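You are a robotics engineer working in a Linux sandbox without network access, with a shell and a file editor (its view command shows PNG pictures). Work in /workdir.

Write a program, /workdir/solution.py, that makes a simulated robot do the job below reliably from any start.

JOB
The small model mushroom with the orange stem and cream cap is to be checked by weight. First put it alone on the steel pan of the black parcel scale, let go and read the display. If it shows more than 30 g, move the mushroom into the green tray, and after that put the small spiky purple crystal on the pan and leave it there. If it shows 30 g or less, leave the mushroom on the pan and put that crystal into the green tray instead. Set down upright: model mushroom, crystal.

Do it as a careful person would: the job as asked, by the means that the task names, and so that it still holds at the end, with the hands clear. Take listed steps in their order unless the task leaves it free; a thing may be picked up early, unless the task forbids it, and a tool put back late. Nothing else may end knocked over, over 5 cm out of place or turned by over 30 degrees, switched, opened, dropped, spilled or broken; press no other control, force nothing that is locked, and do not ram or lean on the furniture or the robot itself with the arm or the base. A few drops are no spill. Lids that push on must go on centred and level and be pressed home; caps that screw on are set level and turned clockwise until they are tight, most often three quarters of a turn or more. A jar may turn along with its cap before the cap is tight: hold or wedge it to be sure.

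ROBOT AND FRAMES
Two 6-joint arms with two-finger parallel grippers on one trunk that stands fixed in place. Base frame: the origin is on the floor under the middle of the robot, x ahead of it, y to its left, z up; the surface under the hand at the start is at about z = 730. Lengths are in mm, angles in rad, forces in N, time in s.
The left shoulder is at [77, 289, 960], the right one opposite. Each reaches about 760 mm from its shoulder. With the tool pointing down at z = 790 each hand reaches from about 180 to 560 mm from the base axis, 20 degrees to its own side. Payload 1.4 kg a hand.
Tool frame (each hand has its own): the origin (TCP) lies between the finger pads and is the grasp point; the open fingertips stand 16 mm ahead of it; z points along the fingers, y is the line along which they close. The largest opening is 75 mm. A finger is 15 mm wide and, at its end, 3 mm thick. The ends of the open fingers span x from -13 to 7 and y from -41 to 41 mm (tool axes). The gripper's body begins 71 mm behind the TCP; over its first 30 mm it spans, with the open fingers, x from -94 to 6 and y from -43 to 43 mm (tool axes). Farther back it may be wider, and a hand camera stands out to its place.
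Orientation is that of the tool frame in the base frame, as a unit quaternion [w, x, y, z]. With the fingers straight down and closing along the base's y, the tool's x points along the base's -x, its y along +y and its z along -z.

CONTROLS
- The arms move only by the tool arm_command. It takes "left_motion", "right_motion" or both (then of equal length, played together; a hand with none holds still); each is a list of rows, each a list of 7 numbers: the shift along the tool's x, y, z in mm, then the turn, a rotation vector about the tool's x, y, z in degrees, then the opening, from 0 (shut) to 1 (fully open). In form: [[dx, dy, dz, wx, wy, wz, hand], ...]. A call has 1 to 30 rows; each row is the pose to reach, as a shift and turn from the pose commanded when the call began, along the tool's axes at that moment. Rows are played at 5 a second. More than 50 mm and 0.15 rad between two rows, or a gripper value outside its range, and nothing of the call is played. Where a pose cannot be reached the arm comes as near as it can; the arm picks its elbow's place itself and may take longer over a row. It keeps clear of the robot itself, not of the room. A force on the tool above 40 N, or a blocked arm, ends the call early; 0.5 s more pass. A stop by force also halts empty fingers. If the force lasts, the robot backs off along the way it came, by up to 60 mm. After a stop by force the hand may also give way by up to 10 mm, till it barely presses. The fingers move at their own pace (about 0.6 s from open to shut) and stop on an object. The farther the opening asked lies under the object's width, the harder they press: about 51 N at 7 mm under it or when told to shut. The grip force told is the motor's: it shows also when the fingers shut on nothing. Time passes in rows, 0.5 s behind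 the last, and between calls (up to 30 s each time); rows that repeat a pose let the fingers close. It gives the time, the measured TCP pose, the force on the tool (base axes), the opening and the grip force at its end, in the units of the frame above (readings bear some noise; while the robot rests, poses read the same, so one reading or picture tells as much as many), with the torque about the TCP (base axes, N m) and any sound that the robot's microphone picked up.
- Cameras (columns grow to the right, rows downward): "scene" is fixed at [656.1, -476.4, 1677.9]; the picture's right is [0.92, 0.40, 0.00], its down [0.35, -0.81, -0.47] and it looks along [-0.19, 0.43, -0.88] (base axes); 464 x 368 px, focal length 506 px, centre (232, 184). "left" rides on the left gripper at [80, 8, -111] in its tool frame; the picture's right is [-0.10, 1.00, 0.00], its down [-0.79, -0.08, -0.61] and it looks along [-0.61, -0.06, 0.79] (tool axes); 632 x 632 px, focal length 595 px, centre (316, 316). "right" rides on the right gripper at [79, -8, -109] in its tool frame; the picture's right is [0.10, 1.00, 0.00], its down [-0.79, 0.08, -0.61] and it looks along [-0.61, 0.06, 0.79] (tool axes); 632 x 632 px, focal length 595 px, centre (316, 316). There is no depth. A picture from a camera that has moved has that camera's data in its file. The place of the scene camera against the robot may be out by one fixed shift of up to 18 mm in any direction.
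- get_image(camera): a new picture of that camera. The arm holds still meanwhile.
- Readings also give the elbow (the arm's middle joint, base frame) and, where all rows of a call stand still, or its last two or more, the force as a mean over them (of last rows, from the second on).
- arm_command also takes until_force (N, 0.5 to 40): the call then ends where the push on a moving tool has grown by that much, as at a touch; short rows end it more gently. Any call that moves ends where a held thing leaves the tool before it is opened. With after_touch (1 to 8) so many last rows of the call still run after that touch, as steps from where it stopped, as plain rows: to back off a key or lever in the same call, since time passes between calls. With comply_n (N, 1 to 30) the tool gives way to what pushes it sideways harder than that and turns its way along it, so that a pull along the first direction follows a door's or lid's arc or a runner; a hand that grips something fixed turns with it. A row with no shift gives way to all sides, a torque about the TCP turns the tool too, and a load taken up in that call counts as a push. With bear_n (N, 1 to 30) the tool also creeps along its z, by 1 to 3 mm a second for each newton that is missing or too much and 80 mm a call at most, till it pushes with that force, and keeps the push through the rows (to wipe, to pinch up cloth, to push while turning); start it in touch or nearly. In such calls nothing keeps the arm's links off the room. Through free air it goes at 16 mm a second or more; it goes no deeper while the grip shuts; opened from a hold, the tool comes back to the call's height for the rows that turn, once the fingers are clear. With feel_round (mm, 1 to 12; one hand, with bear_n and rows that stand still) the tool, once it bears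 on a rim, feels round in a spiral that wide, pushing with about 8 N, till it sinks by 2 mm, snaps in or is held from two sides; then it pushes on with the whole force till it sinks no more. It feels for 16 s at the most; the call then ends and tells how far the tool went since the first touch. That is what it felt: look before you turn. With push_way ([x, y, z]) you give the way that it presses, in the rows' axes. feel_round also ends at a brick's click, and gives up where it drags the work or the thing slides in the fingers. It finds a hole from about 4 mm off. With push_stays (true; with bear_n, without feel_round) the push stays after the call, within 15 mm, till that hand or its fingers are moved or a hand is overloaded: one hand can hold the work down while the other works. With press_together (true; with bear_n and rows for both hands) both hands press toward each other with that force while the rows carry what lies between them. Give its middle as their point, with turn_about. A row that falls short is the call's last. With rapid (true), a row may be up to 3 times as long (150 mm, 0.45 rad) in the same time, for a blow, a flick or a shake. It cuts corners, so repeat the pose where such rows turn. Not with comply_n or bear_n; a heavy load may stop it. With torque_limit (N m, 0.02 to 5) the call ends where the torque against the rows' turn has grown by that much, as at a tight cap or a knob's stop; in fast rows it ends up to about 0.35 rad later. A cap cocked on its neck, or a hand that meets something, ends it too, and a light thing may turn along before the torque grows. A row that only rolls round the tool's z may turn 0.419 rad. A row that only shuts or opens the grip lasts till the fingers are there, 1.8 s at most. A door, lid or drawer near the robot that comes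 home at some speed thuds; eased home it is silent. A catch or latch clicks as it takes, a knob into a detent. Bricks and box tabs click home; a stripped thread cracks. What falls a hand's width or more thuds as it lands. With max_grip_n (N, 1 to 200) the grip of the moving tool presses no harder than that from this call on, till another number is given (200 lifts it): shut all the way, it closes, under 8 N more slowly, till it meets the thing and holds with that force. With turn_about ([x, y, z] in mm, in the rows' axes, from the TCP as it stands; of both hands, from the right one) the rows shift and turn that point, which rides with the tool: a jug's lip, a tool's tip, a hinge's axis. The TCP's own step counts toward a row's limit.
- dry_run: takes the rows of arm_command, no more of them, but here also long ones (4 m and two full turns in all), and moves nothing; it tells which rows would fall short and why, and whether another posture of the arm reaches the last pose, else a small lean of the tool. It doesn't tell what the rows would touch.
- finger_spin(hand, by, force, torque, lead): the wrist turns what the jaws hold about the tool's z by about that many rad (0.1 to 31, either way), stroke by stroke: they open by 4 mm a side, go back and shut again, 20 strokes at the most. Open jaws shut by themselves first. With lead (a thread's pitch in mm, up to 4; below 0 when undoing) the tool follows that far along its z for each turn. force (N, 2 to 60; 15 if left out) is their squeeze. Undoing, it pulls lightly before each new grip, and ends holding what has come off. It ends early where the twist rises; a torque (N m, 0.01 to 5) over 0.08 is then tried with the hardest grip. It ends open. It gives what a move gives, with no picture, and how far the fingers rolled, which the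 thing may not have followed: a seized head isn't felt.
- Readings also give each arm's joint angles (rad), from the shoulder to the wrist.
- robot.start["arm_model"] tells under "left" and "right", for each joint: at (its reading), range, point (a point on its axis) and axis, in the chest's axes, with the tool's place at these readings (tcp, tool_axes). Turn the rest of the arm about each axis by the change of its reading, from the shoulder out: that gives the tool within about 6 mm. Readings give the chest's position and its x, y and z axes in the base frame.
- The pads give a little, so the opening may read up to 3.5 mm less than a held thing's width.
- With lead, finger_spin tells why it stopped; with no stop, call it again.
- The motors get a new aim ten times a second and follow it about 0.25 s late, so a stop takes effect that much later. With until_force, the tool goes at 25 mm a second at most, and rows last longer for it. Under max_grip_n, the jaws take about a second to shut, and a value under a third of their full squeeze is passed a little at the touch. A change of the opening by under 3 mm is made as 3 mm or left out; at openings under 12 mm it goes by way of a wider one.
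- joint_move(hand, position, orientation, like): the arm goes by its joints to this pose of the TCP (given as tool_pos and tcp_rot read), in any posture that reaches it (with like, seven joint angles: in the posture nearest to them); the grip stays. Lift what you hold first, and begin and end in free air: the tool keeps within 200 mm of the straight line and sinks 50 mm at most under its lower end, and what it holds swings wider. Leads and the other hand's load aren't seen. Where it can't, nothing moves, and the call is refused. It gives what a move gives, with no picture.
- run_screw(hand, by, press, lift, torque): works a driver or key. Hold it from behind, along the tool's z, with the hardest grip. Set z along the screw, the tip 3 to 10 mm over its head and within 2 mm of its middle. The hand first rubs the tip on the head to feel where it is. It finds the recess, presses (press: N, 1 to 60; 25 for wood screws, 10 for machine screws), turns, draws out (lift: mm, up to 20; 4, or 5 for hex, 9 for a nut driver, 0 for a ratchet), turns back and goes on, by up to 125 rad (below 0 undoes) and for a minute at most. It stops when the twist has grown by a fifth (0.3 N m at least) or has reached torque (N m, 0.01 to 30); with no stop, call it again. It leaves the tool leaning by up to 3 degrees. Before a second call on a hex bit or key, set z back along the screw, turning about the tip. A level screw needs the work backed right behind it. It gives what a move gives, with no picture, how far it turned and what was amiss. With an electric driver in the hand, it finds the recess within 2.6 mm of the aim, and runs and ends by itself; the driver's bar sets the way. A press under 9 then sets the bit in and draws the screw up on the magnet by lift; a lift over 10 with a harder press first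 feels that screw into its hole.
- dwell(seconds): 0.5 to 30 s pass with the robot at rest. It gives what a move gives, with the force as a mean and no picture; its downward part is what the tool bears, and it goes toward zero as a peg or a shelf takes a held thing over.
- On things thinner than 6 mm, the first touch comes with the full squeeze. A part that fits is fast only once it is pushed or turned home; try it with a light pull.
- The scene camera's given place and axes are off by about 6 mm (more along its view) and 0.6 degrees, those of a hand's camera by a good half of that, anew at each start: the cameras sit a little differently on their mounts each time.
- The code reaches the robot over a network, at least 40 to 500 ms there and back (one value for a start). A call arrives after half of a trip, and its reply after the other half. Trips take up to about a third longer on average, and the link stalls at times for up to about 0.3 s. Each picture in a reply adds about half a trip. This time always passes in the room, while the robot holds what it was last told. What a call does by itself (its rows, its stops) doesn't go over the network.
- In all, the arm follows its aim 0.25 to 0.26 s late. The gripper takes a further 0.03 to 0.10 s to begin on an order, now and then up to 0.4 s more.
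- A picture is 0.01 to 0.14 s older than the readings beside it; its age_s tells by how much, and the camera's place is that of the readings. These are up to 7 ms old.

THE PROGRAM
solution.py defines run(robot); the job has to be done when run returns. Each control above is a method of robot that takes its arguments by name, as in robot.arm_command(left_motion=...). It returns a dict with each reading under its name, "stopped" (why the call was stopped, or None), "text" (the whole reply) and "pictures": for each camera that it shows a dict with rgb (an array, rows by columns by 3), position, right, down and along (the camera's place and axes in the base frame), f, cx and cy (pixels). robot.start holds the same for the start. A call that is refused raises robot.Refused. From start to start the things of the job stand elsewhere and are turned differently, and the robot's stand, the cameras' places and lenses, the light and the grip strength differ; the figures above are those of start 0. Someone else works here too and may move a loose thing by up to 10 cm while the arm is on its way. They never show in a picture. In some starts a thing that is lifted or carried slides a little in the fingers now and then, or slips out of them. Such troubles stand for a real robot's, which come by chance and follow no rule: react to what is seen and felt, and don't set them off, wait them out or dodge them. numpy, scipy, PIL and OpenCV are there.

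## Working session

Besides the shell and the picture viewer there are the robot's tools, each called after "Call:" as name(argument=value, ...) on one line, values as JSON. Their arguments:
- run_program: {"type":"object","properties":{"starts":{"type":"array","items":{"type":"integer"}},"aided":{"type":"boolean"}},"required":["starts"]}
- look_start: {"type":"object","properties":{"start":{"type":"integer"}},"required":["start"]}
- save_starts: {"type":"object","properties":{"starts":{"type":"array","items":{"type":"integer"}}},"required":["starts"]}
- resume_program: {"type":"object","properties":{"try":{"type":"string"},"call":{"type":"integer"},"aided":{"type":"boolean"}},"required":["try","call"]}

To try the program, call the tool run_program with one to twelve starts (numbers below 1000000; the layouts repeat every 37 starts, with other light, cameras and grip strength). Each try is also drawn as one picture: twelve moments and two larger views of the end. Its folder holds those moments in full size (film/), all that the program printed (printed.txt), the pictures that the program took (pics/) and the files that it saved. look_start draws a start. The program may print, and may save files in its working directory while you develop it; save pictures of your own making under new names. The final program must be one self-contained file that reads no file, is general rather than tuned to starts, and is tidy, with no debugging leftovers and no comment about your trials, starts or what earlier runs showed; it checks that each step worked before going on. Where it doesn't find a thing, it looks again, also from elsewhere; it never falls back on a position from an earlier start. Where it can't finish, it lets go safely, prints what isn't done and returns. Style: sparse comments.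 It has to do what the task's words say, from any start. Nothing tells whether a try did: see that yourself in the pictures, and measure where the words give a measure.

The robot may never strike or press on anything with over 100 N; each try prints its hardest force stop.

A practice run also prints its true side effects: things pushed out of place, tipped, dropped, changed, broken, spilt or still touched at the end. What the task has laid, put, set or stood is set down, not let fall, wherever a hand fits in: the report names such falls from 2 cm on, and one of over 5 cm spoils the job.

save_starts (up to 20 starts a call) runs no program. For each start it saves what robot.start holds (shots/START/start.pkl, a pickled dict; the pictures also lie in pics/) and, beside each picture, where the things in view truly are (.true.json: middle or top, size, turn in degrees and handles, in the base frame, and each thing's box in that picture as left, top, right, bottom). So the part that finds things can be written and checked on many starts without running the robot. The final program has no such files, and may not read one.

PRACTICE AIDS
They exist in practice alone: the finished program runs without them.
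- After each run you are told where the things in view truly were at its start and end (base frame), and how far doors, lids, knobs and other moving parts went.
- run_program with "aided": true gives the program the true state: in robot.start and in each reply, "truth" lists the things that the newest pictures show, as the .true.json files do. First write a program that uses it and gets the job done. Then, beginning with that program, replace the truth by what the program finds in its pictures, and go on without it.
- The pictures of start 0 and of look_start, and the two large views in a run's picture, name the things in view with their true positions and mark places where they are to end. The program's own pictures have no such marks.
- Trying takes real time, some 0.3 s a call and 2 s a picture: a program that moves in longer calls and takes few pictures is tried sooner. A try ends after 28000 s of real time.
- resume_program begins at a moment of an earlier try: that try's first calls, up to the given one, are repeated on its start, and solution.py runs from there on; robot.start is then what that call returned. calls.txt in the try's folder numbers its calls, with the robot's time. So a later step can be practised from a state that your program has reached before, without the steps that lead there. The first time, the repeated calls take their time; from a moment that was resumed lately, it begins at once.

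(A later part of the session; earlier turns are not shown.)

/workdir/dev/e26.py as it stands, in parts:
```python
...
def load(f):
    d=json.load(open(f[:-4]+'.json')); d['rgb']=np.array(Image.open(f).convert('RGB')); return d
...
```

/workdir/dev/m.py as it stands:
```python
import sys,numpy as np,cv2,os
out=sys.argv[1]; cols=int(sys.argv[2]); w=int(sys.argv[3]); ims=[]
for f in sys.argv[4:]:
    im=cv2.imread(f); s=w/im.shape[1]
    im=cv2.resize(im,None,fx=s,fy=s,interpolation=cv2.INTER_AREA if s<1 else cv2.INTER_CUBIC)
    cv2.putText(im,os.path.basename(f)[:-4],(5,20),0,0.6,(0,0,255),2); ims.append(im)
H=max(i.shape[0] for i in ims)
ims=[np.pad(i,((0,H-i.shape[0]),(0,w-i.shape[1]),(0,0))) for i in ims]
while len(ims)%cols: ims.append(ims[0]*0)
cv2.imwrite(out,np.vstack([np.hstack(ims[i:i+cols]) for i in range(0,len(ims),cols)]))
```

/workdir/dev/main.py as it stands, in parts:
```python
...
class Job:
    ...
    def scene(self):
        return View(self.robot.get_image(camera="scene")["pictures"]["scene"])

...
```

Call:
run_program(starts=[27,28,29,30,31,32,33,34,35,36])

```text
start 27: the program ran to its end; ended at 179 s after 141 calls; force stops 0; side effects: none; picture: runs/047_start27/film.png
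truly, at the start (base frame, mm): model mushroom middle [526.0, -173.0, 761.0], turned 75.0 degrees; parcel scale pan top [468.0, 140.0, 748.0], turned -90.0 degrees; finished parts tray middle [640.0, 87.0, 740.0], turned 94.0 degrees; model crystal middle [528.0, 8.0, 751.0], turned 164.0 degrees; ring diorama middle [450.0, -315.0, 829.0], turned -142.0 degrees; parcel scale tare button middle [364.0, 85.0, 749.0], slid to -0.0 (shut 0.0, open 2.0); parcel scale middle [450.0, 140.0, 739.0], turned -90.0 degrees; model cat middle [369.0, -218.0, 750.0], turned -126.0 degrees; model penguin middle [385.0, -100.0, 747.0], turned -144.0 degrees; model turtle middle [386.0, -158.0, 738.0], turned -121.0 degrees; model frog middle [450.0, -110.0, 745.0], turned -142.0 degrees; first jointed lizard sixth link middle [610.0, -198.0, 735.0], turned to -14.0 degrees (shut -30.0, open 30.0); second jointed lizard sixth link middle [645.0, -230.0, 735.0], turned to -14.0 degrees (shut -30.0, open 30.0)
truly, at the end (base frame, mm): model mushroom middle [640.0, 90.0, 765.0], turned 114.0 degrees; parcel scale pan top [468.0, 140.0, 748.0], turned -90.0 degrees; finished parts tray middle [640.0, 87.0, 740.0], turned 94.0 degrees; model crystal middle [459.0, 144.0, 769.0], turned 176.0 degrees; ring diorama middle [450.0, -315.0, 829.0], turned -142.0 degrees; model cat middle [369.0, -218.0, 750.0], turned -126.0 degrees
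truly, parts that move: parcel scale tare button slides from 0 (shut) to 2 (open) mm: -0 at the start, -0 to -0 on the way, -0 at the end; first jointed lizard sixth link turns from -30 (shut) to 30 (open) degrees: -14 at the start, -14 to -14 on the way, -14 at the end; second jointed lizard sixth link turns from -30 (shut) to 30 (open) degrees: -14 at the start, -14 to -14 on the way, -14 at the end; first jointed lizard fifth link turns from -30 (shut) to 30 (open) degrees: -22 at the start, -22 to -22 on the way, -22 at the end; first jointed lizard fourth link turns from -30 (shut) to 30 (open) degrees: -16 at the start, -16 to -16 on the way, -16 at the end; first jointed lizard third link turns from -30 (shut) to 30 (open) degrees: 8 at the start, 8 to 8 on the way, 8 at the end; first jointed lizard second link turns from -30 (shut) to 30 (open) degrees: 18 at the start, 18 to 18 on the way, 18 at the end; second jointed lizard fifth link turns from -30 (shut) to 30 (open) degrees: -22 at the start, -22 to -22 on the way, -22 at the end
The display shows 55 g.
Done.

start 28: the program ran to its end; ended at 155 s after 69 calls; force stops 0; side effects: none; picture: runs/047_start28/film.png
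truly, at the start (base frame, mm): model mushroom middle [539.0, -185.0, 761.0], turned 75.0 degrees; parcel scale pan top [468.0, 140.0, 748.0], turned -90.0 degrees; finished parts tray middle [711.0, 117.0, 740.0], turned -98.0 degrees; model crystal middle [544.0, -17.0, 751.0], turned -9.0 degrees; parcel scale tare button middle [364.0, 85.0, 749.0], slid to -0.0 (shut 0.0, open 2.0); parcel scale middle [450.0, 140.0, 739.0], turned -90.0 degrees; ring diorama middle [450.0, -315.0, 829.0], turned -142.0 degrees; model cat middle [370.0, -218.0, 750.0], turned -126.0 degrees; model penguin middle [385.0, -100.0, 747.0], turned -144.0 degrees; model frog middle [450.0, -110.0, 745.0], turned -142.0 degrees; model turtle middle [386.0, -158.0, 738.0], turned -121.0 degrees
truly, at the end (base frame, mm): model mushroom middle [556.0, -242.0, 761.0], turned 76.0 degrees; parcel scale pan top [468.0, 140.0, 748.0], turned -90.0 degrees; finished parts tray middle [711.0, 117.0, 740.0], turned -98.0 degrees; model crystal middle [544.0, -17.0, 751.0], turned -9.0 degrees; ring diorama middle [451.0, -316.0, 829.0], turned -145.0 degrees; model cat middle [370.0, -218.0, 750.0], turned -126.0 degrees
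truly, parts that move: parcel scale tare button slides from 0 (shut) to 2 (open) mm: -0 at the start, -0 to -0 on the way, -0 at the end; first jointed lizard sixth link turns from -30 (shut) to 30 (open) degrees: -14 at the start, -14 to -14 on the way, -14 at the end; first jointed lizard fifth link turns from -30 (shut) to 30 (open) degrees: -22 at the start, -22 to -22 on the way, -22 at the end; first jointed lizard fourth link turns from -30 (shut) to 30 (open) degrees: -16 at the start, -16 to -16 on the way, -16 at the end; first jointed lizard third link turns from -30 (shut) to 30 (open) degrees: 8 at the start, 8 to 8 on the way, 8 at the end; first jointed lizard second link turns from -30 (shut) to 30 (open) degrees: 18 at the start, 18 to 18 on the way, 18 at the end; second jointed lizard sixth link turns from -30 (shut) to 30 (open) degrees: -14 at the start, -14 to -14 on the way, -14 at the end; first jointed lizard first link turns from -30 (shut) to 30 (open) degrees: 14 at the start, 14 to 14 on the way, 14 at the end
Trying again: the mushroom is not where it was.
Trying again: the mushroom is not where it was.
Trying again: there is no safe way to move the mushroom.
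Trying again: there is no safe way to move the mushroom.
Trying again: there is no safe way to move the mushroom.
Trying again: there is no safe way to move the mushroom.
Trying again: there is no safe way to move the mushroom.
Trying again: there is no safe way to move the mushroom.
Stopped: the mushroom could not be brought to the pan. Not done: weighing the mushroom; putting the mushroom and the crystal where the weight says.

start 29: the program ran to its end; ended at 265 s after 161 calls; force stops 0; side effects: none; picture: runs/047_start29/film.png
truly, at the start (base frame, mm): model mushroom middle [578.0, -105.0, 761.0], turned -118.0 degrees; parcel scale pan top [468.0, 140.0, 748.0], turned -90.0 degrees; finished parts tray middle [636.0, 84.0, 740.0], turned 82.0 degrees; model crystal middle [504.0, 17.0, 751.0], turned 148.0 degrees; ring diorama middle [450.0, -315.0, 829.0], turned -142.0 degrees; parcel scale tare button middle [364.0, 85.0, 749.0], slid to -0.0 (shut 0.0, open 2.0); parcel scale middle [450.0, 140.0, 739.0], turned -90.0 degrees; model cat middle [370.0, -218.0, 750.0], turned -126.0 degrees; model penguin middle [385.0, -100.0, 747.0], turned -144.0 degrees; model turtle middle [386.0, -158.0, 738.0], turned -121.0 degrees; model frog middle [450.0, -110.0, 745.0], turned -142.0 degrees; first jointed lizard sixth link middle [610.0, -198.0, 735.0], turned to -14.0 degrees (shut -30.0, open 30.0); second jointed lizard sixth link middle [645.0, -230.0, 735.0], turned to -14.0 degrees (shut -30.0, open 30.0)
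truly, at the end (base frame, mm): model mushroom middle [640.0, 82.0, 765.0], turned -48.0 degrees; parcel scale pan top [468.0, 140.0, 748.0], turned -90.0 degrees; finished parts tray middle [636.0, 84.0, 740.0], turned 82.0 degrees; model crystal middle [461.0, 141.0, 769.0], turned -177.0 degrees; ring diorama middle [450.0, -315.0, 829.0], turned -142.0 degrees; model cat middle [370.0, -218.0, 750.0], turned -126.0 degrees
truly, parts that move: parcel scale tare button slides from 0 (shut) to 2 (open) mm: -0 at the start, -0 to -0 on the way, -0 at the end; first jointed lizard sixth link turns from -30 (shut) to 30 (open) degrees: -14 at the start, -14 to -14 on the way, -14 at the end; second jointed lizard sixth link turns from -30 (shut) to 30 (open) degrees: -14 at the start, -14 to -14 on the way, -14 at the end; first jointed lizard fifth link turns from -30 (shut) to 30 (open) degrees: -22 at the start, -22 to -22 on the way, -22 at the end; first jointed lizard fourth link turns from -30 (shut) to 30 (open) degrees: -16 at the start, -16 to -16 on the way, -16 at the end; first jointed lizard third link turns from -30 (shut) to 30 (open) degrees: 8 at the start, 8 to 8 on the way, 8 at the end; first jointed lizard second link turns from -30 (shut) to 30 (open) degrees: 18 at the start, 18 to 18 on the way, 18 at the end; second jointed lizard fifth link turns from -30 (shut) to 30 (open) degrees: -22 at the start, -22 to -22 on the way, -22 at the end
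Trying again: the mushroom is not where it was.
The display shows 55 g.
Done.

start 30: the program ran to its end; ended at 220 s after 137 calls; force stops 0; side effects: none; picture: runs/047_start30/film.png
truly, at the start (base frame, mm): model mushroom middle [535.0, -147.0, 761.0], turned -28.0 degrees; parcel scale pan top [418.0, 90.0, 748.0], turned -90.0 degrees; finished parts tray middle [625.0, 163.0, 740.0], turned 9.0 degrees; model crystal middle [434.0, -93.0, 751.0], turned -15.0 degrees; ring diorama middle [400.0, -365.0, 829.0], turned -142.0 degrees; parcel scale tare button middle [314.0, 35.0, 749.0], slid to -0.0 (shut 0.0, open 2.0); parcel scale middle [400.0, 90.0, 739.0], turned -90.0 degrees; model cat middle [319.0, -268.0, 750.0], turned -126.0 degrees; model turtle middle [336.0, -208.0, 738.0], turned -121.0 degrees; model penguin middle [335.0, -150.0, 747.0], turned -144.0 degrees; model frog middle [400.0, -160.0, 745.0], turned -142.0 degrees; first jointed lizard sixth link middle [560.0, -248.0, 735.0], turned to -14.0 degrees (shut -30.0, open 30.0)
truly, at the end (base frame, mm): model mushroom middle [623.0, 162.0, 765.0], turned 4.0 degrees; parcel scale pan top [418.0, 90.0, 748.0], turned -90.0 degrees; finished parts tray middle [625.0, 163.0, 740.0], turned 9.0 degrees; model crystal middle [419.0, 94.0, 769.0], turned 4.0 degrees; ring diorama middle [400.0, -365.0, 829.0], turned -142.0 degrees; model cat middle [319.0, -268.0, 750.0], turned -126.0 degrees; model turtle middle [336.0, -208.0, 738.0], turned -121.0 degrees; model penguin middle [335.0, -150.0, 747.0], turned -144.0 degrees; model frog middle [400.0, -160.0, 745.0], turned -142.0 degrees
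truly, parts that move: parcel scale tare button slides from 0 (shut) to 2 (open) mm: -0 at the start, -0 to -0 on the way, -0 at the end; first jointed lizard sixth link turns from -30 (shut) to 30 (open) degrees: -14 at the start, -14 to -14 on the way, -14 at the end; first jointed lizard third link turns from -30 (shut) to 30 (open) degrees: 8 at the start, 8 to 8 on the way, 8 at the end; first jointed lizard second link turns from -30 (shut) to 30 (open) degrees: 18 at the start, 18 to 18 on the way, 18 at the end; first jointed lizard fifth link turns from -30 (shut) to 30 (open) degrees: -22 at the start, -22 to -22 on the way, -22 at the end; first jointed lizard fourth link turns from -30 (shut) to 30 (open) degrees: -16 at the start, -16 to -16 on the way, -16 at the end; second jointed lizard sixth link turns from -30 (shut) to 30 (open) degrees: -14 at the start, -14 to -14 on the way, -14 at the end; first jointed lizard first link turns from -30 (shut) to 30 (open) degrees: 14 at the start, 14 to 14 on the way, 14 at the end
The display shows 55 g.
Done.

start 31: the simulator could not run this start; take another

start 32: the program ran to its end; ended at 159 s after 129 calls; force stops 0; side effects: none; picture: runs/047_start32/film.png
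truly, at the start (base frame, mm): model mushroom middle [517.0, -161.0, 761.0], turned -88.0 degrees; parcel scale pan top [418.0, 90.0, 748.0], turned -90.0 degrees; finished parts tray middle [609.0, 171.0, 740.0], turned -131.0 degrees; model crystal middle [524.0, -102.0, 751.0], turned 11.0 degrees; ring diorama middle [400.0, -365.0, 829.0], turned -142.0 degrees; parcel scale tare button middle [314.0, 35.0, 749.0], slid to -0.0 (shut 0.0, open 2.0); parcel scale middle [400.0, 90.0, 739.0], turned -90.0 degrees; model cat middle [319.0, -268.0, 750.0], turned -126.0 degrees; model turtle middle [336.0, -208.0, 738.0], turned -121.0 degrees; model penguin middle [335.0, -150.0, 747.0], turned -144.0 degrees; model frog middle [400.0, -160.0, 745.0], turned -142.0 degrees; first jointed lizard sixth link middle [560.0, -248.0, 735.0], turned to -14.0 degrees (shut -30.0, open 30.0); second jointed lizard sixth link middle [595.0, -280.0, 735.0], turned to -14.0 degrees (shut -30.0, open 30.0); second jointed lizard fifth link middle [622.0, -279.0, 735.0], turned to -22.0 degrees (shut -30.0, open 30.0); ring diorama middle [720.0, -380.0, 829.0], turned -145.0 degrees; first jointed lizard fifth link middle [587.0, -236.0, 736.0], turned to -22.0 degrees (shut -30.0, open 30.0)
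truly, at the end (base frame, mm): model mushroom middle [609.0, 169.0, 765.0], turned -114.0 degrees; parcel scale pan top [418.0, 90.0, 748.0], turned -90.0 degrees; finished parts tray middle [609.0, 171.0, 740.0], turned -131.0 degrees; model crystal middle [413.0, 88.0, 769.0], turned 34.0 degrees; ring diorama middle [400.0, -365.0, 829.0], turned -142.0 degrees; model cat middle [319.0, -268.0, 750.0], turned -126.0 degrees; model turtle middle [336.0, -208.0, 738.0], turned -121.0 degrees; model penguin middle [335.0, -150.0, 747.0], turned -144.0 degrees; model frog middle [400.0, -160.0, 745.0], turned -142.0 degrees
truly, parts that move: parcel scale tare button slides from 0 (shut) to 2 (open) mm: -0 at the start, -0 to -0 on the way, -0 at the end; first jointed lizard sixth link turns from -30 (shut) to 30 (open) degrees: -14 at the start, -14 to -14 on the way, -14 at the end; second jointed lizard sixth link turns from -30 (shut) to 30 (open) degrees: -14 at the start, -14 to -14 on the way, -14 at the end; second jointed lizard fifth link turns from -30 (shut) to 30 (open) degrees: -22 at the start, -22 to -22 on the way, -22 at the end; first jointed lizard fifth link turns from -30 (shut) to 30 (open) degrees: -22 at the start, -22 to -22 on the way, -22 at the end; second jointed lizard fourth link turns from -30 (shut) to 30 (open) degrees: -16 at the start, -16 to -16 on the way, -16 at the end; first jointed lizard fourth link turns from -30 (shut) to 30 (open) degrees: -16 at the start, -16 to -16 on the way, -16 at the end; first jointed lizard third link turns from -30 (shut) to 30 (open) degrees: 8 at the start, 8 to 8 on the way, 8 at the end
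The display shows 55 g.
Done.

start 33: the program ran to its end; ended at 187 s after 143 calls; force stops 0; side effects: none; picture: runs/047_start33/film.png
truly, at the start (base frame, mm): model mushroom middle [631.0, -159.0, 761.0], turned -6.0 degrees; parcel scale pan top [518.0, 140.0, 748.0], turned -90.0 degrees; finished parts tray middle [732.0, 151.0, 740.0], turned -2.0 degrees; model crystal middle [516.0, 4.0, 751.0], turned 14.0 degrees; parcel scale tare button middle [414.0, 85.0, 749.0], slid to -0.0 (shut 0.0, open 2.0); ring diorama middle [500.0, -315.0, 829.0], turned -142.0 degrees; parcel scale middle [500.0, 140.0, 739.0], turned -90.0 degrees; model cat middle [420.0, -218.0, 750.0], turned -126.0 degrees; model penguin middle [435.0, -100.0, 747.0], turned -144.0 degrees; model turtle middle [436.0, -158.0, 738.0], turned -121.0 degrees; model frog middle [500.0, -110.0, 745.0], turned -142.0 degrees
truly, at the end (base frame, mm): model mushroom middle [721.0, 145.0, 765.0], turned 33.0 degrees; parcel scale pan top [518.0, 140.0, 748.0], turned -90.0 degrees; finished parts tray middle [732.0, 151.0, 740.0], turned -2.0 degrees; model crystal middle [531.0, 140.0, 769.0], turned 30.0 degrees; ring diorama middle [500.0, -315.0, 829.0], turned -142.0 degrees; model cat middle [420.0, -218.0, 750.0], turned -126.0 degrees
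truly, parts that move: parcel scale tare button slides from 0 (shut) to 2 (open) mm: -0 at the start, -0 to -0 on the way, -0 at the end; first jointed lizard sixth link turns from -30 (shut) to 30 (open) degrees: -14 at the start, -14 to -14 on the way, -14 at the end; first jointed lizard fifth link turns from -30 (shut) to 30 (open) degrees: -22 at the start, -22 to -22 on the way, -22 at the end; first jointed lizard fourth link turns from -30 (shut) to 30 (open) degrees: -16 at the start, -16 to -16 on the way, -16 at the end; second jointed lizard sixth link turns from -30 (shut) to 30 (open) degrees: -14 at the start, -14 to -14 on the way, -14 at the end; first jointed lizard third link turns from -30 (shut) to 30 (open) degrees: 8 at the start, 8 to 8 on the way, 8 at the end; first jointed lizard second link turns from -30 (shut) to 30 (open) degrees: 18 at the start, 18 to 18 on the way, 18 at the end; second jointed lizard fifth link turns from -30 (shut) to 30 (open) degrees: -22 at the start, -22 to -22 on the way, -22 at the end
The display shows 55 g.
Done.

start 34: the program ran to its end; ended at 182 s after 145 calls; force stops 0; side effects: none; picture: runs/047_start34/film.png
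truly, at the start (base frame, mm): model mushroom middle [633.0, -165.0, 761.0], turned 12.0 degrees; parcel scale pan top [518.0, 140.0, 748.0], turned -90.0 degrees; finished parts tray middle [718.0, 92.0, 740.0], turned -95.0 degrees; model crystal middle [503.0, -8.0, 751.0], turned -140.0 degrees; ring diorama middle [500.0, -315.0, 829.0], turned -142.0 degrees; parcel scale tare button middle [414.0, 85.0, 749.0], slid to -0.0 (shut 0.0, open 2.0); parcel scale middle [500.0, 140.0, 739.0], turned -90.0 degrees; model cat middle [419.0, -218.0, 750.0], turned -126.0 degrees; model penguin middle [435.0, -100.0, 747.0], turned -144.0 degrees; model turtle middle [436.0, -158.0, 738.0], turned -121.0 degrees; model frog middle [500.0, -110.0, 745.0], turned -142.0 degrees
truly, at the end (base frame, mm): model mushroom middle [720.0, 120.0, 765.0], turned 88.0 degrees; parcel scale pan top [518.0, 140.0, 748.0], turned -90.0 degrees; finished parts tray middle [718.0, 92.0, 740.0], turned -95.0 degrees; model crystal middle [527.0, 134.0, 769.0], turned -123.0 degrees; ring diorama middle [500.0, -315.0, 829.0], turned -142.0 degrees; model cat middle [419.0, -218.0, 750.0], turned -126.0 degrees
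truly, parts that move: parcel scale tare button slides from 0 (shut) to 2 (open) mm: -0 at the start, -0 to -0 on the way, -0 at the end; first jointed lizard sixth link turns from -30 (shut) to 30 (open) degrees: -14 at the start, -14 to -14 on the way, -14 at the end; first jointed lizard fifth link turns from -30 (shut) to 30 (open) degrees: -22 at the start, -22 to -22 on the way, -22 at the end; second jointed lizard sixth link turns from -30 (shut) to 30 (open) degrees: -14 at the start, -14 to -14 on the way, -14 at the end; first jointed lizard fourth link turns from -30 (shut) to 30 (open) degrees: -16 at the start, -16 to -16 on the way, -16 at the end; first jointed lizard third link turns from -30 (shut) to 30 (open) degrees: 8 at the start, 8 to 8 on the way, 8 at the end; first jointed lizard second link turns from -30 (shut) to 30 (open) degrees: 18 at the start, 18 to 18 on the way, 18 at the end; second jointed lizard fifth link turns from -30 (shut) to 30 (open) degrees: -22 at the start, -22 to -22 on the way, -22 at the end
The display shows 55 g.
Done.

start 35: the program ran to its end; ended at 211 s after 147 calls; force stops 0; side effects: none; picture: runs/047_start35/film.png
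truly, at the start (base frame, mm): model mushroom middle [548.0, -285.0, 761.0], turned -91.0 degrees; parcel scale pan top [518.0, 40.0, 748.0], turned -90.0 degrees; finished parts tray middle [729.0, -2.0, 740.0], turned -158.0 degrees; model crystal middle [537.0, -95.0, 751.0], turned 40.0 degrees; ring diorama middle [500.0, -415.0, 829.0], turned -142.0 degrees; parcel scale tare button middle [414.0, -15.0, 749.0], slid to -0.0 (shut 0.0, open 2.0); model cat middle [419.0, -318.0, 750.0], turned -126.0 degrees; parcel scale middle [500.0, 40.0, 739.0], turned -90.0 degrees; model turtle middle [436.0, -258.0, 738.0], turned -121.0 degrees; model penguin middle [435.0, -200.0, 747.0], turned -144.0 degrees; model frog middle [500.0, -210.0, 745.0], turned -142.0 degrees
truly, at the end (base frame, mm): model mushroom middle [693.0, -14.0, 765.0], turned 21.0 degrees; parcel scale pan top [518.0, 40.0, 748.0], turned -90.0 degrees; finished parts tray middle [729.0, -2.0, 740.0], turned -158.0 degrees; model crystal middle [525.0, 27.0, 769.0], turned 52.0 degrees; ring diorama middle [500.0, -415.0, 829.0], turned -142.0 degrees; model cat middle [419.0, -318.0, 750.0], turned -126.0 degrees; model turtle middle [436.0, -258.0, 738.0], turned -121.0 degrees; model penguin middle [435.0, -200.0, 747.0], turned -144.0 degrees; model frog middle [500.0, -210.0, 745.0], turned -142.0 degrees
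truly, parts that move: parcel scale tare button slides from 0 (shut) to 2 (open) mm: -0 at the start, -0 to -0 on the way, -0 at the end; first jointed lizard sixth link turns from -30 (shut) to 30 (open) degrees: -14 at the start, -14 to -14 on the way, -14 at the end; first jointed lizard fifth link turns from -30 (shut) to 30 (open) degrees: -22 at the start, -22 to -22 on the way, -22 at the end; first jointed lizard fourth link turns from -30 (shut) to 30 (open) degrees: -16 at the start, -16 to -16 on the way, -16 at the end; first jointed lizard third link turns from -30 (shut) to 30 (open) degrees: 8 at the start, 8 to 8 on the way, 8 at the end; first jointed lizard second link turns from -30 (shut) to 30 (open) degrees: 18 at the start, 18 to 18 on the way, 18 at the end; second jointed lizard sixth link turns from -30 (shut) to 30 (open) degrees: -14 at the start, -14 to -14 on the way, -14 at the end; second jointed lizard fifth link turns from -30 (shut) to 30 (open) degrees: -22 at the start, -22 to -22 on the way, -22 at the end
The display shows 55 g.
Trying again: the mushroom is not where it was set down.
Done.

start 36: the program ran to its end; ended at 193 s after 145 calls; force stops 0; side effects: none; picture: runs/047_start36/film.png
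truly, at the start (base frame, mm): model mushroom middle [525.0, -181.0, 761.0], turned -139.0 degrees; parcel scale pan top [418.0, 90.0, 748.0], turned -90.0 degrees; finished parts tray middle [593.0, 141.0, 740.0], turned -92.0 degrees; model crystal middle [418.0, -66.0, 751.0], turned -154.0 degrees; ring diorama middle [400.0, -365.0, 829.0], turned -142.0 degrees; parcel scale tare button middle [314.0, 35.0, 749.0], slid to -0.0 (shut 0.0, open 2.0); parcel scale middle [400.0, 90.0, 739.0], turned -90.0 degrees; model cat middle [319.0, -268.0, 750.0], turned -126.0 degrees; model turtle middle [336.0, -208.0, 738.0], turned -121.0 degrees; model penguin middle [335.0, -150.0, 747.0], turned -144.0 degrees; model frog middle [400.0, -160.0, 745.0], turned -142.0 degrees; first jointed lizard sixth link middle [560.0, -248.0, 735.0], turned to -14.0 degrees (shut -30.0, open 30.0); second jointed lizard sixth link middle [595.0, -280.0, 735.0], turned to -14.0 degrees (shut -30.0, open 30.0)
truly, at the end (base frame, mm): model mushroom middle [593.0, 136.0, 765.0], turned -81.0 degrees; parcel scale pan top [418.0, 90.0, 748.0], turned -90.0 degrees; finished parts tray middle [593.0, 141.0, 740.0], turned -92.0 degrees; model crystal middle [427.0, 82.0, 769.0], turned -140.0 degrees; ring diorama middle [400.0, -365.0, 829.0], turned -142.0 degrees; model cat middle [319.0, -268.0, 750.0], turned -126.0 degrees; model turtle middle [336.0, -208.0, 738.0], turned -121.0 degrees; model penguin middle [335.0, -150.0, 747.0], turned -144.0 degrees; model frog middle [400.0, -160.0, 745.0], turned -142.0 degrees
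truly, parts that move: parcel scale tare button slides from 0 (shut) to 2 (open) mm: -0 at the start, -0 to -0 on the way, -0 at the end; first jointed lizard sixth link turns from -30 (shut) to 30 (open) degrees: -14 at the start, -14 to -14 on the way, -14 at the end; second jointed lizard sixth link turns from -30 (shut) to 30 (open) degrees: -14 at the start, -14 to -14 on the way, -14 at the end; first jointed lizard fifth link turns from -30 (shut) to 30 (open) degrees: -22 at the start, -22 to -22 on the way, -22 at the end; first jointed lizard fourth link turns from -30 (shut) to 30 (open) degrees: -16 at the start, -16 to -16 on the way, -16 at the end; first jointed lizard third link turns from -30 (shut) to 30 (open) degrees: 8 at the start, 8 to 8 on the way, 8 at the end; first jointed lizard second link turns from -30 (shut) to 30 (open) degrees: 18 at the start, 18 to 18 on the way, 18 at the end; second jointed lizard fifth link turns from -30 (shut) to 30 (open) degrees: -22 at the start, -22 to -22 on the way, -22 at the end
The display shows 55 g.
Done.
```

View /workdir/runs/047_start28/film.png

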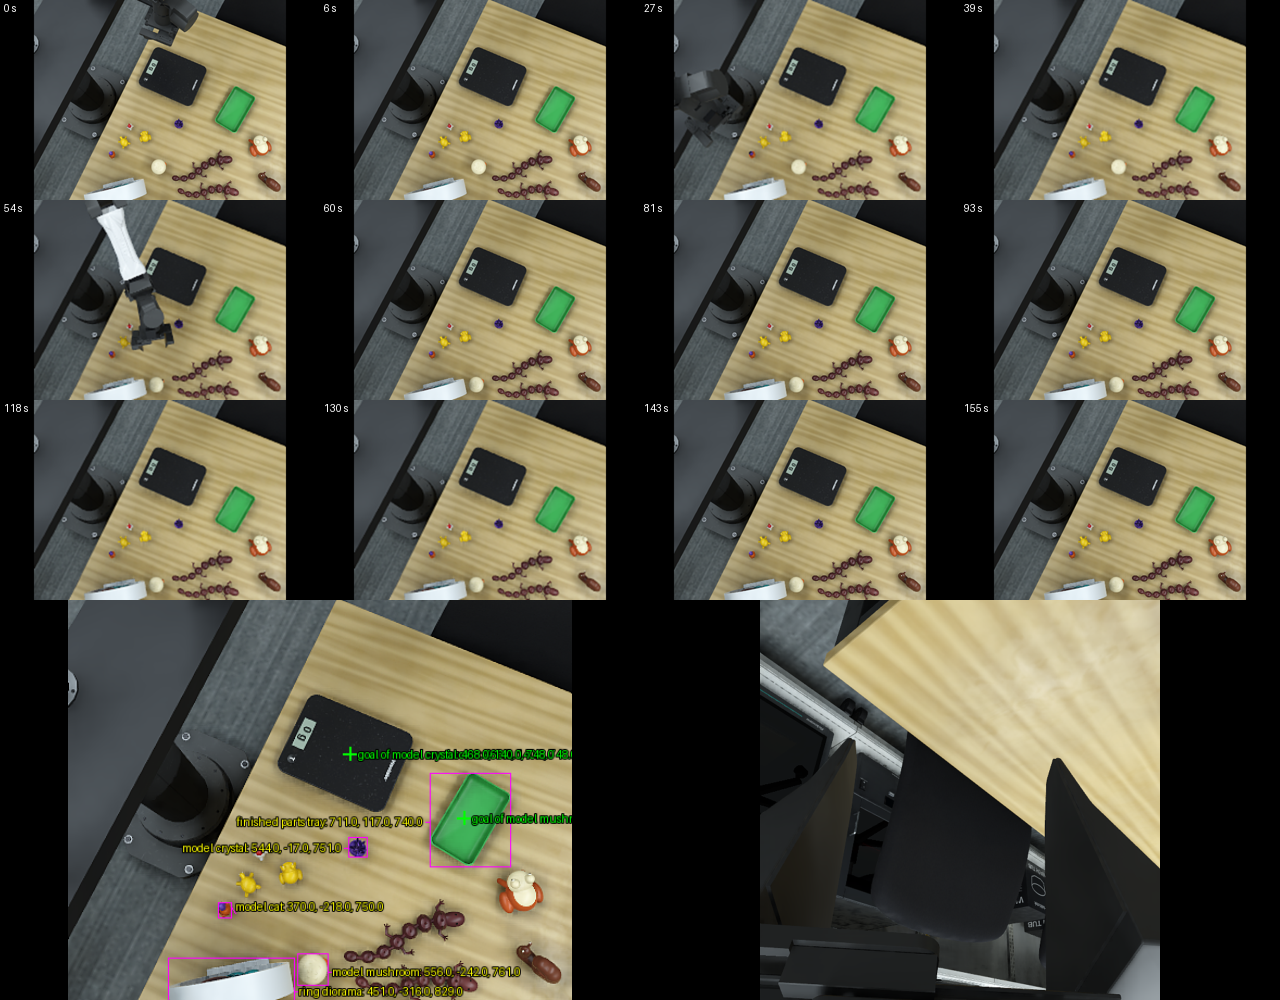

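```bash
cd /workdir && cp solution.py dev/final_047.py && ls runs/047_start28 runs/047_start28/pics | tr '\n' ' ' | sed 's/[0-9]*_[a-z]*.json//g'; echo; awk '{printf "%s:%s:%s ", $1,$2,substr($4,1,5)}' runs/047_start28/calls.txt; echo; cat dev/dbg.py; ls dev
```

```text
runs/047_start28: calls.txt film film.png pics printed.txt solution.py  runs/047_start28/pics:  000_left.png  000_right.png  000_scene.png  002_left.png  005_right.png  006_scene.png  008_left.png  010_left.png  013_left.png  015_left.png  017_left.png  020_left.png  024_right.png  026_right.png  028_right.png  031_right.png  033_right.png  036_right.png  038_scene.png  041_left.png  043_left.png  048_scene.png  050_right.png  053_right.png  057_scene.png  059_right.png  062_scene.png  064_right.png  067_scene.png  069_right.png  072_scene.png  074_right.png  077_scene.png  079_right.png  082_scene.png  084_right.png 
1:3.1:arm_c 2:3.2:get_i 3:5.8:arm_c 4:6.0:get_i 5:6.2:get_i 6:9.4:arm_c 7:9.6:get_i 8:11.1:arm_c 9:11.2:get_i 10:13.4:arm_c 11:13.5:get_i 12:16.0:arm_c 13:16.2:get_i 14:18.0:arm_c 15:18.2:get_i 16:20.3:arm_c 17:20.5:get_i 18:23.5:arm_c 19:26.8:arm_c 20:26.9:get_i 21:28.7:arm_c 22:28.8:get_i 23:31.0:arm_c 24:31.1:get_i 25:33.2:arm_c 26:33.4:get_i 27:36.0:arm_c 28:36.1:get_i 29:39.1:arm_c 30:39.2:get_i 31:42.8:arm_c 32:43.0:get_i 33:48.6:arm_c 34:48.7:get_i 35:51.2:arm_c 36:51.4:get_i 37:54.5:arm_c 38:59.7:arm_c 39:59.9:get_i 40:63.4:arm_c 41:63.5:get_i 42:73.1:arm_c 43:73.3:get_i 44:75.5:arm_c 45:80.7:arm_c 46:80.8:get_i 47:84.5:arm_c 48:84.7:get_i 49:92.8:arm_c 50:93.0:get_i 51:96.6:arm_c 52:96.8:get_i 53:105.5:arm_c 54:105.6:get_i 55:109.5:arm_c 56:109.6:get_i 57:117.9:arm_c 58:118.0:get_i 59:122.0:arm_c 60:122.1:get_i 61:130.3:arm_c 62:130.4:get_i 63:133.9:arm_c 64:134.1:get_i 65:142.6:arm_c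 66:142.8:get_i 67:146.3:arm_c 68:146.4:get_i 69:155.0:arm_c 
# ---- development wrapper
import pickle, time, traceback
np.set_printoptions(precision=1, suppress=True, linewidth=200)
_F = None; _T = {}; _S = dict(t=0, n=0, pic=0)
def log(*a):
    print('%5.1f #%d' % (_S['t'], _S['n']), *a, file=_F, flush=True)
def st(s): return np.r_[s[:3], np.degrees(s[3:])]
def ps(p): return None if p is None else (p.foot, np.degrees(p.axis[:2]))
def tru(k):
    t = _T.get('model ' + k.name); return t and (t['centre'], t['tilt'], t.get('yaw'))
class _Spy:
    def __init__(s, r): s.r = r; s.start = r.start; s.Refused = r.Refused; s.note(r.start)
    def note(s, r):
        _S['t'] = r.get('time_s', _S['t'])
        for t in (r.get('truth') or [])[::-1]:
            o = _T.get(t['name']); _T[t['name']] = t
            if o and 'centre' in t and t['name'] not in ('model mushroom', 'model crystal', 'jointed lizard') and 130 > norm(np.subtract(o['centre'], t['centre'])) > 0.9: log('MOVED', t['name'], o['centre'], t['centre'])
        return r
    def arm_command(s, **k):
        _S['n'] += 1; r = s.note(s.r.arm_command(**k))
        if r['stopped']: log('STOPPED', r['stopped'])
        if 'hear' in r['text'] or 'sound' in r['text']: log('SOUND', [l for l in r['text'].splitlines() if 'hear' in l or 'sound' in l])
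        return r
    def get_image(s, **k):
        _S['n'] += 1; return s.note(s.r.get_image(**k))
def _wrap(owner, name, fmt):
    f = owner[name] if isinstance(owner, dict) else getattr(owner, name)
    def g(*a, **k):
        try: r = f(*a, **k)
        except Trouble as e:
            log(name, 'TROUBLE', e); raise
        log(name, *fmt(r, *a, **k)); return r
    if isinstance(owner, dict): owner[name] = g
    else: setattr(owner, name, g)
G = globals()
_wrap(Arm, 'follow', lambda r, a, w, p: (a.side[0], 'to', st(w[-1]), 'err', st(a.state - w[-1]), 'lead', a.aim[0] - a.point, 'w', a.width))
_wrap(Arm, 'route', lambda r, a, g: (st(r[0]), st(r[1]), 'cost', a.cost(np.linspace(np.array([a.state, r[0], r[1]]), np.array(r), 16)).max(0)))
_wrap(Arm, 'nudge', lambda r, a, d: (d, a.state[:3]))
_wrap(Arm, 'grip', lambda r, a, o: (o, a.width, a.state[:3]))
_wrap(Job, 'survey', lambda r, j: (np.array(j.room.scale), np.array(j.room.tray), [(_T[n]['centre'], _T[n]['yaw']) for n in ('parcel scale', 'finished parts tray') if n in _T]))
_wrap(Job, 'calibrate', lambda r, j, a, p: (a.side, p, np.array(j.room.scale), np.array(j.room.tray), 'eye', len(a.tips), a.true_eye() - a.eye))
_al = Arm.align
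def _align(a, *k):
    s = a.state; r = _al(a, *k); log('align', a.side, r, st(a.state - s), np.degrees(a.errors[:6]), a.errors[6:]); return r
Arm.align = _align
_wrap(Arm, 'correct_height', lambda r, a, d: (round(d, 1),))
_wrap(Job, 'measure', lambda r, j, v, k, e, w: (k.name, ps(r), 'exp', e.foot, 'true', tru(k)))
_wrap(Job, 'check_hold', lambda r, j, a: ('grip in tool', grip_point(*a.load[:2]), 'axis', np.degrees(frames(a.state) @ a.load[1].axis)[:2], 'foot', a.state[:3] + frames(a.state) @ a.load[1].foot, 'true', tru(a.load[0])))
_wrap(Job, 'candidates', lambda r, j, v, k: (k.name, [p.foot for p in r]))
for _n in ('pick', 'place', 'locate', 'bring'): _wrap(Job, _n, lambda *a, **k: ('ok',))
_wrap(G, 'find_outline', lambda r, *a: (r, r and np.array(r) * [1, 1, 57.3] - np.array(_S['job'].room.scale or (0, 0, 0)) * [1, 1, 0] - [0, -455, 38],))
_wrap(G, 'read_face', lambda r, f: (r,))
_wrap(G, 'display_face', lambda r, *a: (r is not None,))
_wrap(G, 'cheapest_move', lambda r, *a: (round(r[0], 1), r[1] and (r[1].arm.side, st(r[1].pick), st(r[1].drop))))
_run = run; _Job = Job.__init__
def _init(s, r): _Job(s, r); _S['job'] = s
Job.__init__ = _init
def run(robot):
    global _F
    _F = open('log.txt', 'w'); t0 = time.process_time()
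    try: _run(_Spy(robot))
    except Exception: traceback.print_exc(file=_F); print(traceback.format_exc()[-600:])
    room = _S['job'].room
    if room.layers:
        im = np.full(room.GRID.shape, 255, np.uint8)
        for (d, top), c in zip(room.layers, (120, 0)): im[d == 0] = c
        for sh in room.things(0) + [room.scale.to_room(SCALE_SHAPE), room.tray.to_room(TRAY_SHAPE)] + ([room.ring.to_room(RING_SHAPE)] if room.ring else []):
            p = ((sh - room.GRID[0, 0])[:, 1::-1] / 4); cv2.polylines(im, [np.int32(p[hull(p)])], True, (0, 0, 255))
        cv2.imwrite('map.png', im[::-1, ::-1])
    log('cpu', time.process_time() - t0); _F.close()
after.sh
all.pkl
base0.py
base1.py
blind.py
build.py
dbg.py
e10.py
e11.py
e12.py
e13.py
e14.py
e15.py
e16.py
e17.py
e18.py
e19.py
e2.py
e20.py
e21.py
e22.py
e23.py
e24.py
e25.py
e26.py
e27.py
e28.py
e29.py
e3.py
e30.py
e31.py
e32.py
e33.py
e34.py
e35.py
e36.py
e37.py
e4.py
e5.py
e6.py
e7.py
e8.py
e9.py
e_scene.py
ed.py
final_047.py
glyphs.py
glyphs.txt
kin.py
lcd.pkl
lg.sh
light.py
m.py
main.py
mont.py
other.py
pic.py
resume.py
slides.py
solution_dbg_041.py
src_v1
src_v2
src_v3
src_v4
src_v5
summ.py
t1.py
t2.py
t3.py
t4.py
t5.py
t6.py
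topple.py
vis0.py
```

```bash
cd /workdir && python3 dev/m.py view/s28.png 3 500 runs/047_start28/pics/{041_left,043_left,048_scene,050_right,053_right,059_right}.png; cat runs/047_start28/pics/053_right.json | tr -d ' \n' | cut -c1-400; echo; cat dev/resume.py; cat dev/build.py
```

```text
{"position":[530.6,-326.4,942.3],"right":[-0.9704,0.2415,0.0067],"down":[0.2071,0.8172,0.5379],"along":[0.1244,0.5232,-0.843],"f":595.3,"cx":316.0,"cy":316.0,"age_s":0.043}

_M = {'left': {'at': [0.73199, 0.23213, 0.0, 1.4282, 1.48405, 1.57778, 0.73112], 'range': [[-2.58309, 3.01942], [-1.53589, 2.05949], [0.0, 0.0], [0.03491, 3.05433], [-1.53589, 1.53589], [0.03491, 3.10669], [-2.05949, 2.05949]], 'point': [[60.0, 300.0, -40.9], [74.9, 286.6, 0.0], [74.9, 286.6, 0.0], [120.0, 246.0, 256.9], [305.6, 79.4, 294.8], [334.8, 53.1, 220.7], [305.5, 79.8, 185.5]], 'axis': [[0.0, 0.0, -1.0], [0.6683, 0.7439, 0.0], [0.0, 0.0, 0.0], [0.6683, 0.7439, 0.0], [0.6683, 0.7439, 0.0], [0.7439, -0.6683, -0.0028], [-0.0027, -0.0071, 1.0]], 'slides': [False, False, False, False, False, False, False], 'tcp': [261.9, 80.7, 54.4], 'tool_axes': [[-1.0, 0.0009, -0.0027], [0.0009, 1.0, 0.0071], [0.0027, 0.0071, -1.0]]}, 'right': {'at': [-0.67143, 0.08831, 0.0, 1.75109, 1.3001, 1.5797, -0.66811], 'range': [[-2.58309, 3.01942], [-1.53589, 2.05949], [0.0, 0.0], [0.03491, 3.05433], [-1.53589, 1.53589], [0.03491, 3.10669], [-2.05949, 2.05949]], 'point': [[60.0, -300.0, -40.9], [75.7, -312.4, 0.0], [75.7, -312.4, 0.0], [93.9, -326.9, 263.0], [291.3, -483.8, 255.8], [322.3, -508.4, 181.9], [291.3, -484.2, 146.5]], 'axis': [[0.0, 0.0, 1.0], [0.6221, 0.783, 0.0], [0.0, 0.0, 0.0], [0.6221, 0.783, 0.0], [0.6221, 0.783, 0.0], [-0.783, 0.6221, -0.002], [-0.004, -0.0082, -1.0]], 'slides': [False, False, False, False, False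, False, False], 'tcp': [246.7, -485.1, 15.7], 'tool_axes': [[-1.0, 0.0033, 0.004], [0.0033, 1.0, -0.0082], [-0.004, -0.0082, -1.0]]}}

_run2 = run
def run(robot):
    st = dict(robot.dwell(seconds=0.5)); st['arm_model'] = _M
    st['pictures'] = {c: robot.get_image(camera=c)['pictures'][c] for c in ('left', 'right')}
    class R:
        start = st; Refused = robot.Refused; arm_command = staticmethod(robot.arm_command); get_image = staticmethod(robot.get_image)
    _run2(R)
import glob,sys
s=''.join(open(f).read() for f in sorted(glob.glob('/workdir/src/*.py'))).replace('@GLYPHS@',open('/workdir/dev/glyphs.txt').read()).rstrip()+'\n'
open('/workdir/dev/main.py','w').write(s)
for a in sys.argv[1:]:
    if a!='final': s+='\n\n'+open(f'/workdir/dev/{a}.py').read()
if sys.argv[1:]: open('/workdir/solution.py','w').write(s)
```

View /workdir/view/s28.png

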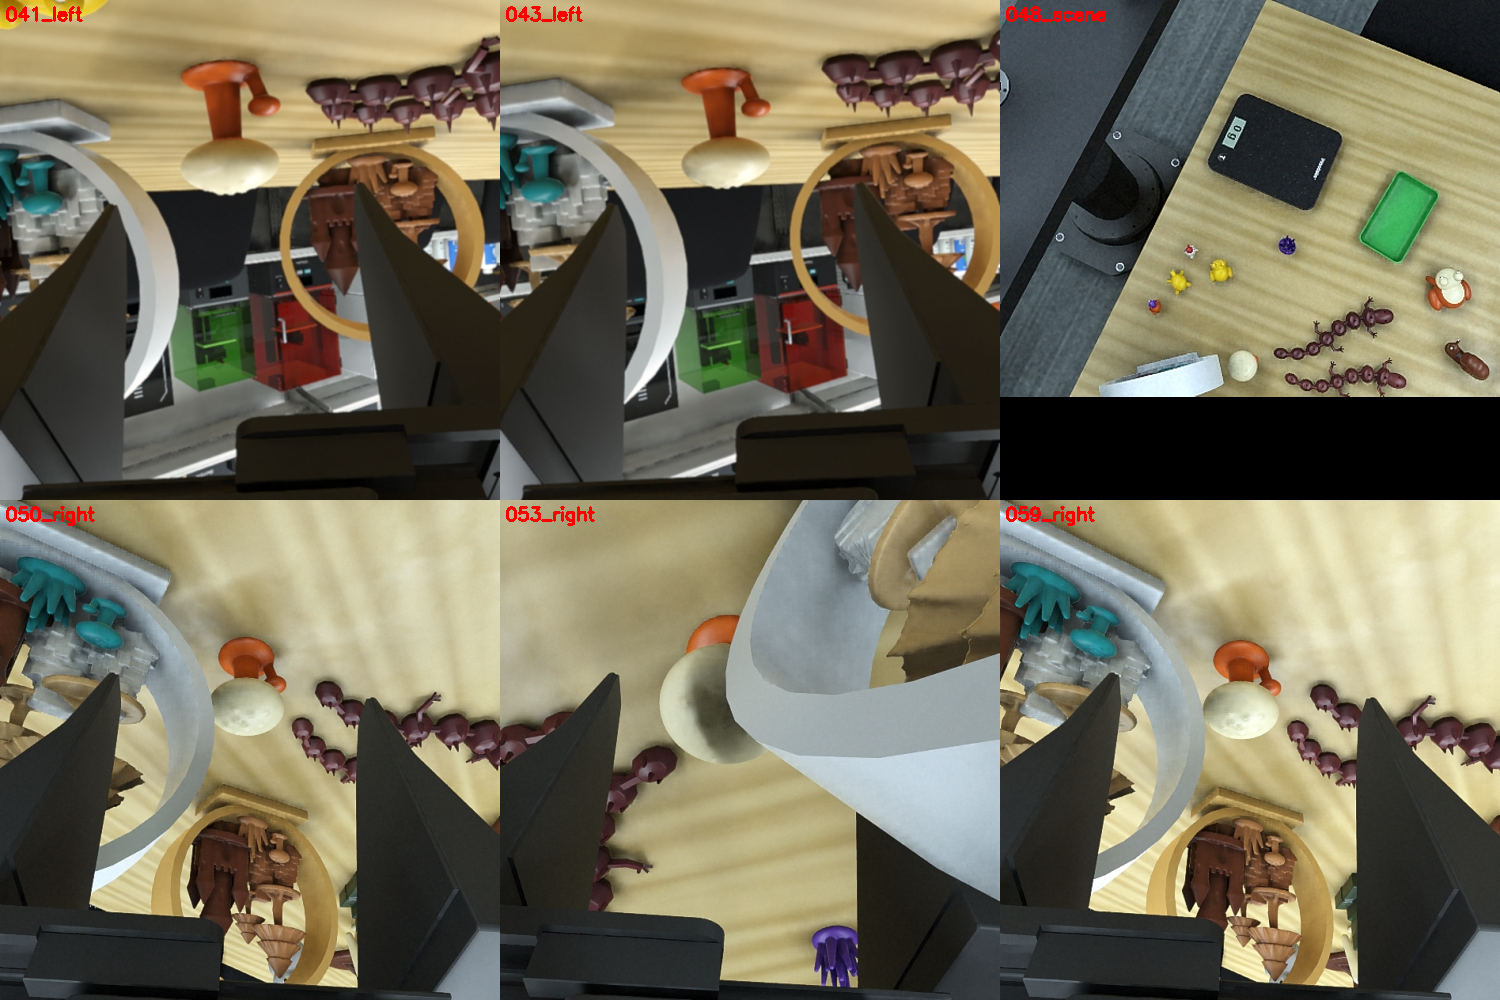

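```bash
cd /workdir && cat dev/slides.py | head -40; grep -l "ring" dev/e*.py dev/t*.py | xargs wc -l; sed -n 1,40p dev/e37.py | cut -c1-200; nproc
```

```text
import sys,re,numpy as np
for d in sys.argv[1:]:
    cur=None;out=[]
    for l in open(d+'/log.txt'):
        if ' grip 0 ' in l: cur=[l.split()[4]+'/t'+tilt]; out.append(cur)
        m=re.search(r'follow . to \[(.*?)\]',l)
        if m: tilt=m[1].split()[-1].split('.')[0]
        m=re.search(r'grip in tool \[(.*?)\]',l)
        if m and cur:
            g=np.round(np.array(m[1].split(),float)).astype(int)
            if len(cur)==1 or abs(g-last).max()>2: cur.append('(%d %d)'%(g[0],g[2])); last=g
        if 'STOPPED' in l and cur: cur.append('OUT'+l.split()[1])
    print(d[5:],' | '.join(' '.join(c) for c in out))
  20 dev/e14.py
  11 dev/e22.py
  17 dev/e24.py
  20 dev/e37.py
  28 dev/e8.py
  96 total
import sys; sys.path.insert(0,'dev')
from e14 import *
from multiprocessing import Pool
S=int(sys.argv[1]); K={'m':MUSHROOM,'c':CRYSTAL}[sys.argv[2]]
j=job(S); r=j.room
def one(p):
    p=np.array([r.ring.x+p[0],r.ring.y+p[1],TABLE])
    if r.ring.beyond(p,(150,64))<K.radius: return '      ####     '
    r.poses[K]=Pose(p,UP); sp=r.spots('pan')
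    out=[]; cm=main.cheapest_move
    main.cheapest_move=lambda *a:(out.append(cm(*a)) or out[-1])
    try: plan(j.arms,r,K,sp)
    except Trouble: pass
    main.cheapest_move=cm
    c,m=out[-1]
    return '%3d%s%4d%4d|%3d'%(min(c,999),m.arm.side[0],m.pick[3]*57.3,m.pick[5]*57.3,min(gap(j,m.arm,s,K)[0] for s in np.linspace(m.pick,stand_off(K,m.pick),4)))
X=range(190,-21,-30); Y=range(160,-21,-25)
R=Pool(8).map(one,list(product(X,Y)))
print('    '+'  '.join('%15d'%y for y in Y))
for i,x in enumerate(X): print('%4d'%x,'  '.join(R[i*len(Y):(i+1)*len(Y)]))
2
```

```bash
cd /workdir && ls shots | tr '\n' ' '; echo; python3 - <<'EOF'
import json,glob
d=json.load(open(sorted(glob.glob('/workdir/shots/5/pics/*scene.true.json')+glob.glob('/workdir/shots/5/*scene*.true.json'))[0]))
L=d if isinstance(d,list) else d.get('things',d)
for t in L:
    if 'link' not in t['name']: print({k:v for k,v in t.items() if k not in('box',)})
EOF
```

```text
0 1 10 11 111 112 113 114 115 116 117 118 119 12 120 121 122 123 124 125 126 127 128 129 13 14 148 149 15 150 151 152 153 154 155 156 157 158 159 16 160 161 162 163 164 165 166 167 17 18 19 192 193 194 195 196 197 198 199 2 20 200 201 202 203 204 205 206 207 208 209 21 210 211 22 222 223 224 225 226 227 228 229 23 230 231 239 24 240 241 242 243 244 245 246 247 248 25 26 262 263 264 265 266 267 268 269 270 271 272 273 274 275 276 277 278 279 280 281 3 303 304 305 306 307 308 309 310 311 312 313 314 315 316 317 318 319 320 321 322 333 334 335 336 337 338 339 340 341 342 343 344 345 346 347 355 356 357 358 359 37 38 39 4 40 41 42 43 44 45 46 47 48 49 5 6 7 8 86 9 
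{'name': 'model mushroom', 'centre': [563.0, -235.0, 761.0], 'size': [51.0, 50.0, 61.0], 'yaw': -171.0, 'tilt': 0, 'foot_top_z': [730.0, 791.0]}
{'name': 'parcel scale pan', 'top': [468.0, 90.0, 748.0], 'size': [146.0, 140.0], 'yaw': -90.0}
{'name': 'finished parts tray', 'centre': [655.0, 105.0, 740.0], 'size': [160.0, 90.0, 20.0], 'yaw': 112.0, 'tilt': 0, 'foot_top_z': [730.0, 750.0]}
{'name': 'model crystal', 'centre': [416.0, -32.0, 751.0], 'size': [34.0, 31.0, 42.0], 'yaw': 120.0, 'tilt': 0, 'foot_top_z': [730.0, 772.0]}
{'name': 'parcel scale tare button', 'centre': [364.0, 35.0, 749.0], 'handles': [[364.0, 35.0, 751.0]], 'moves': 'slides', 'axis': [0.0, 0.0, -1.0], 'now': -0.0, 'shut_open': [0.0, 2.0]}
{'name': 'parcel scale', 'centre': [450.0, 90.0, 739.0], 'size': [170.0, 220.0, 18.0], 'yaw': -90.0, 'tilt': 0, 'foot_top_z': [730.0, 748.0]}
{'name': 'ring diorama', 'centre': [450.0, -365.0, 829.0], 'size': [190.0, 64.0, 198.0], 'yaw': -142.0, 'tilt': 0, 'foot_top_z': [730.0, 928.0]}
{'name': 'model cat', 'centre': [370.0, -268.0, 750.0], 'size': [24.0, 24.0, 40.0], 'yaw': -126.0, 'tilt': 0, 'foot_top_z': [730.0, 770.0]}
{'name': 'model penguin', 'centre': [385.0, -150.0, 747.0], 'size': [28.0, 25.0, 34.0], 'yaw': -144.0, 'tilt': 0, 'foot_top_z': [730.0, 764.0]}
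{'name': 'model frog', 'centre': [450.0, -160.0, 745.0], 'size': [43.0, 39.0, 30.0], 'yaw': -142.0, 'tilt': 0, 'foot_top_z': [730.0, 760.0]}
{'name': 'model turtle', 'centre': [386.0, -208.0, 738.0], 'size': [37.0, 43.0, 16.0], 'yaw': -121.0, 'tilt': 0, 'foot_top_z': [730.0, 746.0]}
```

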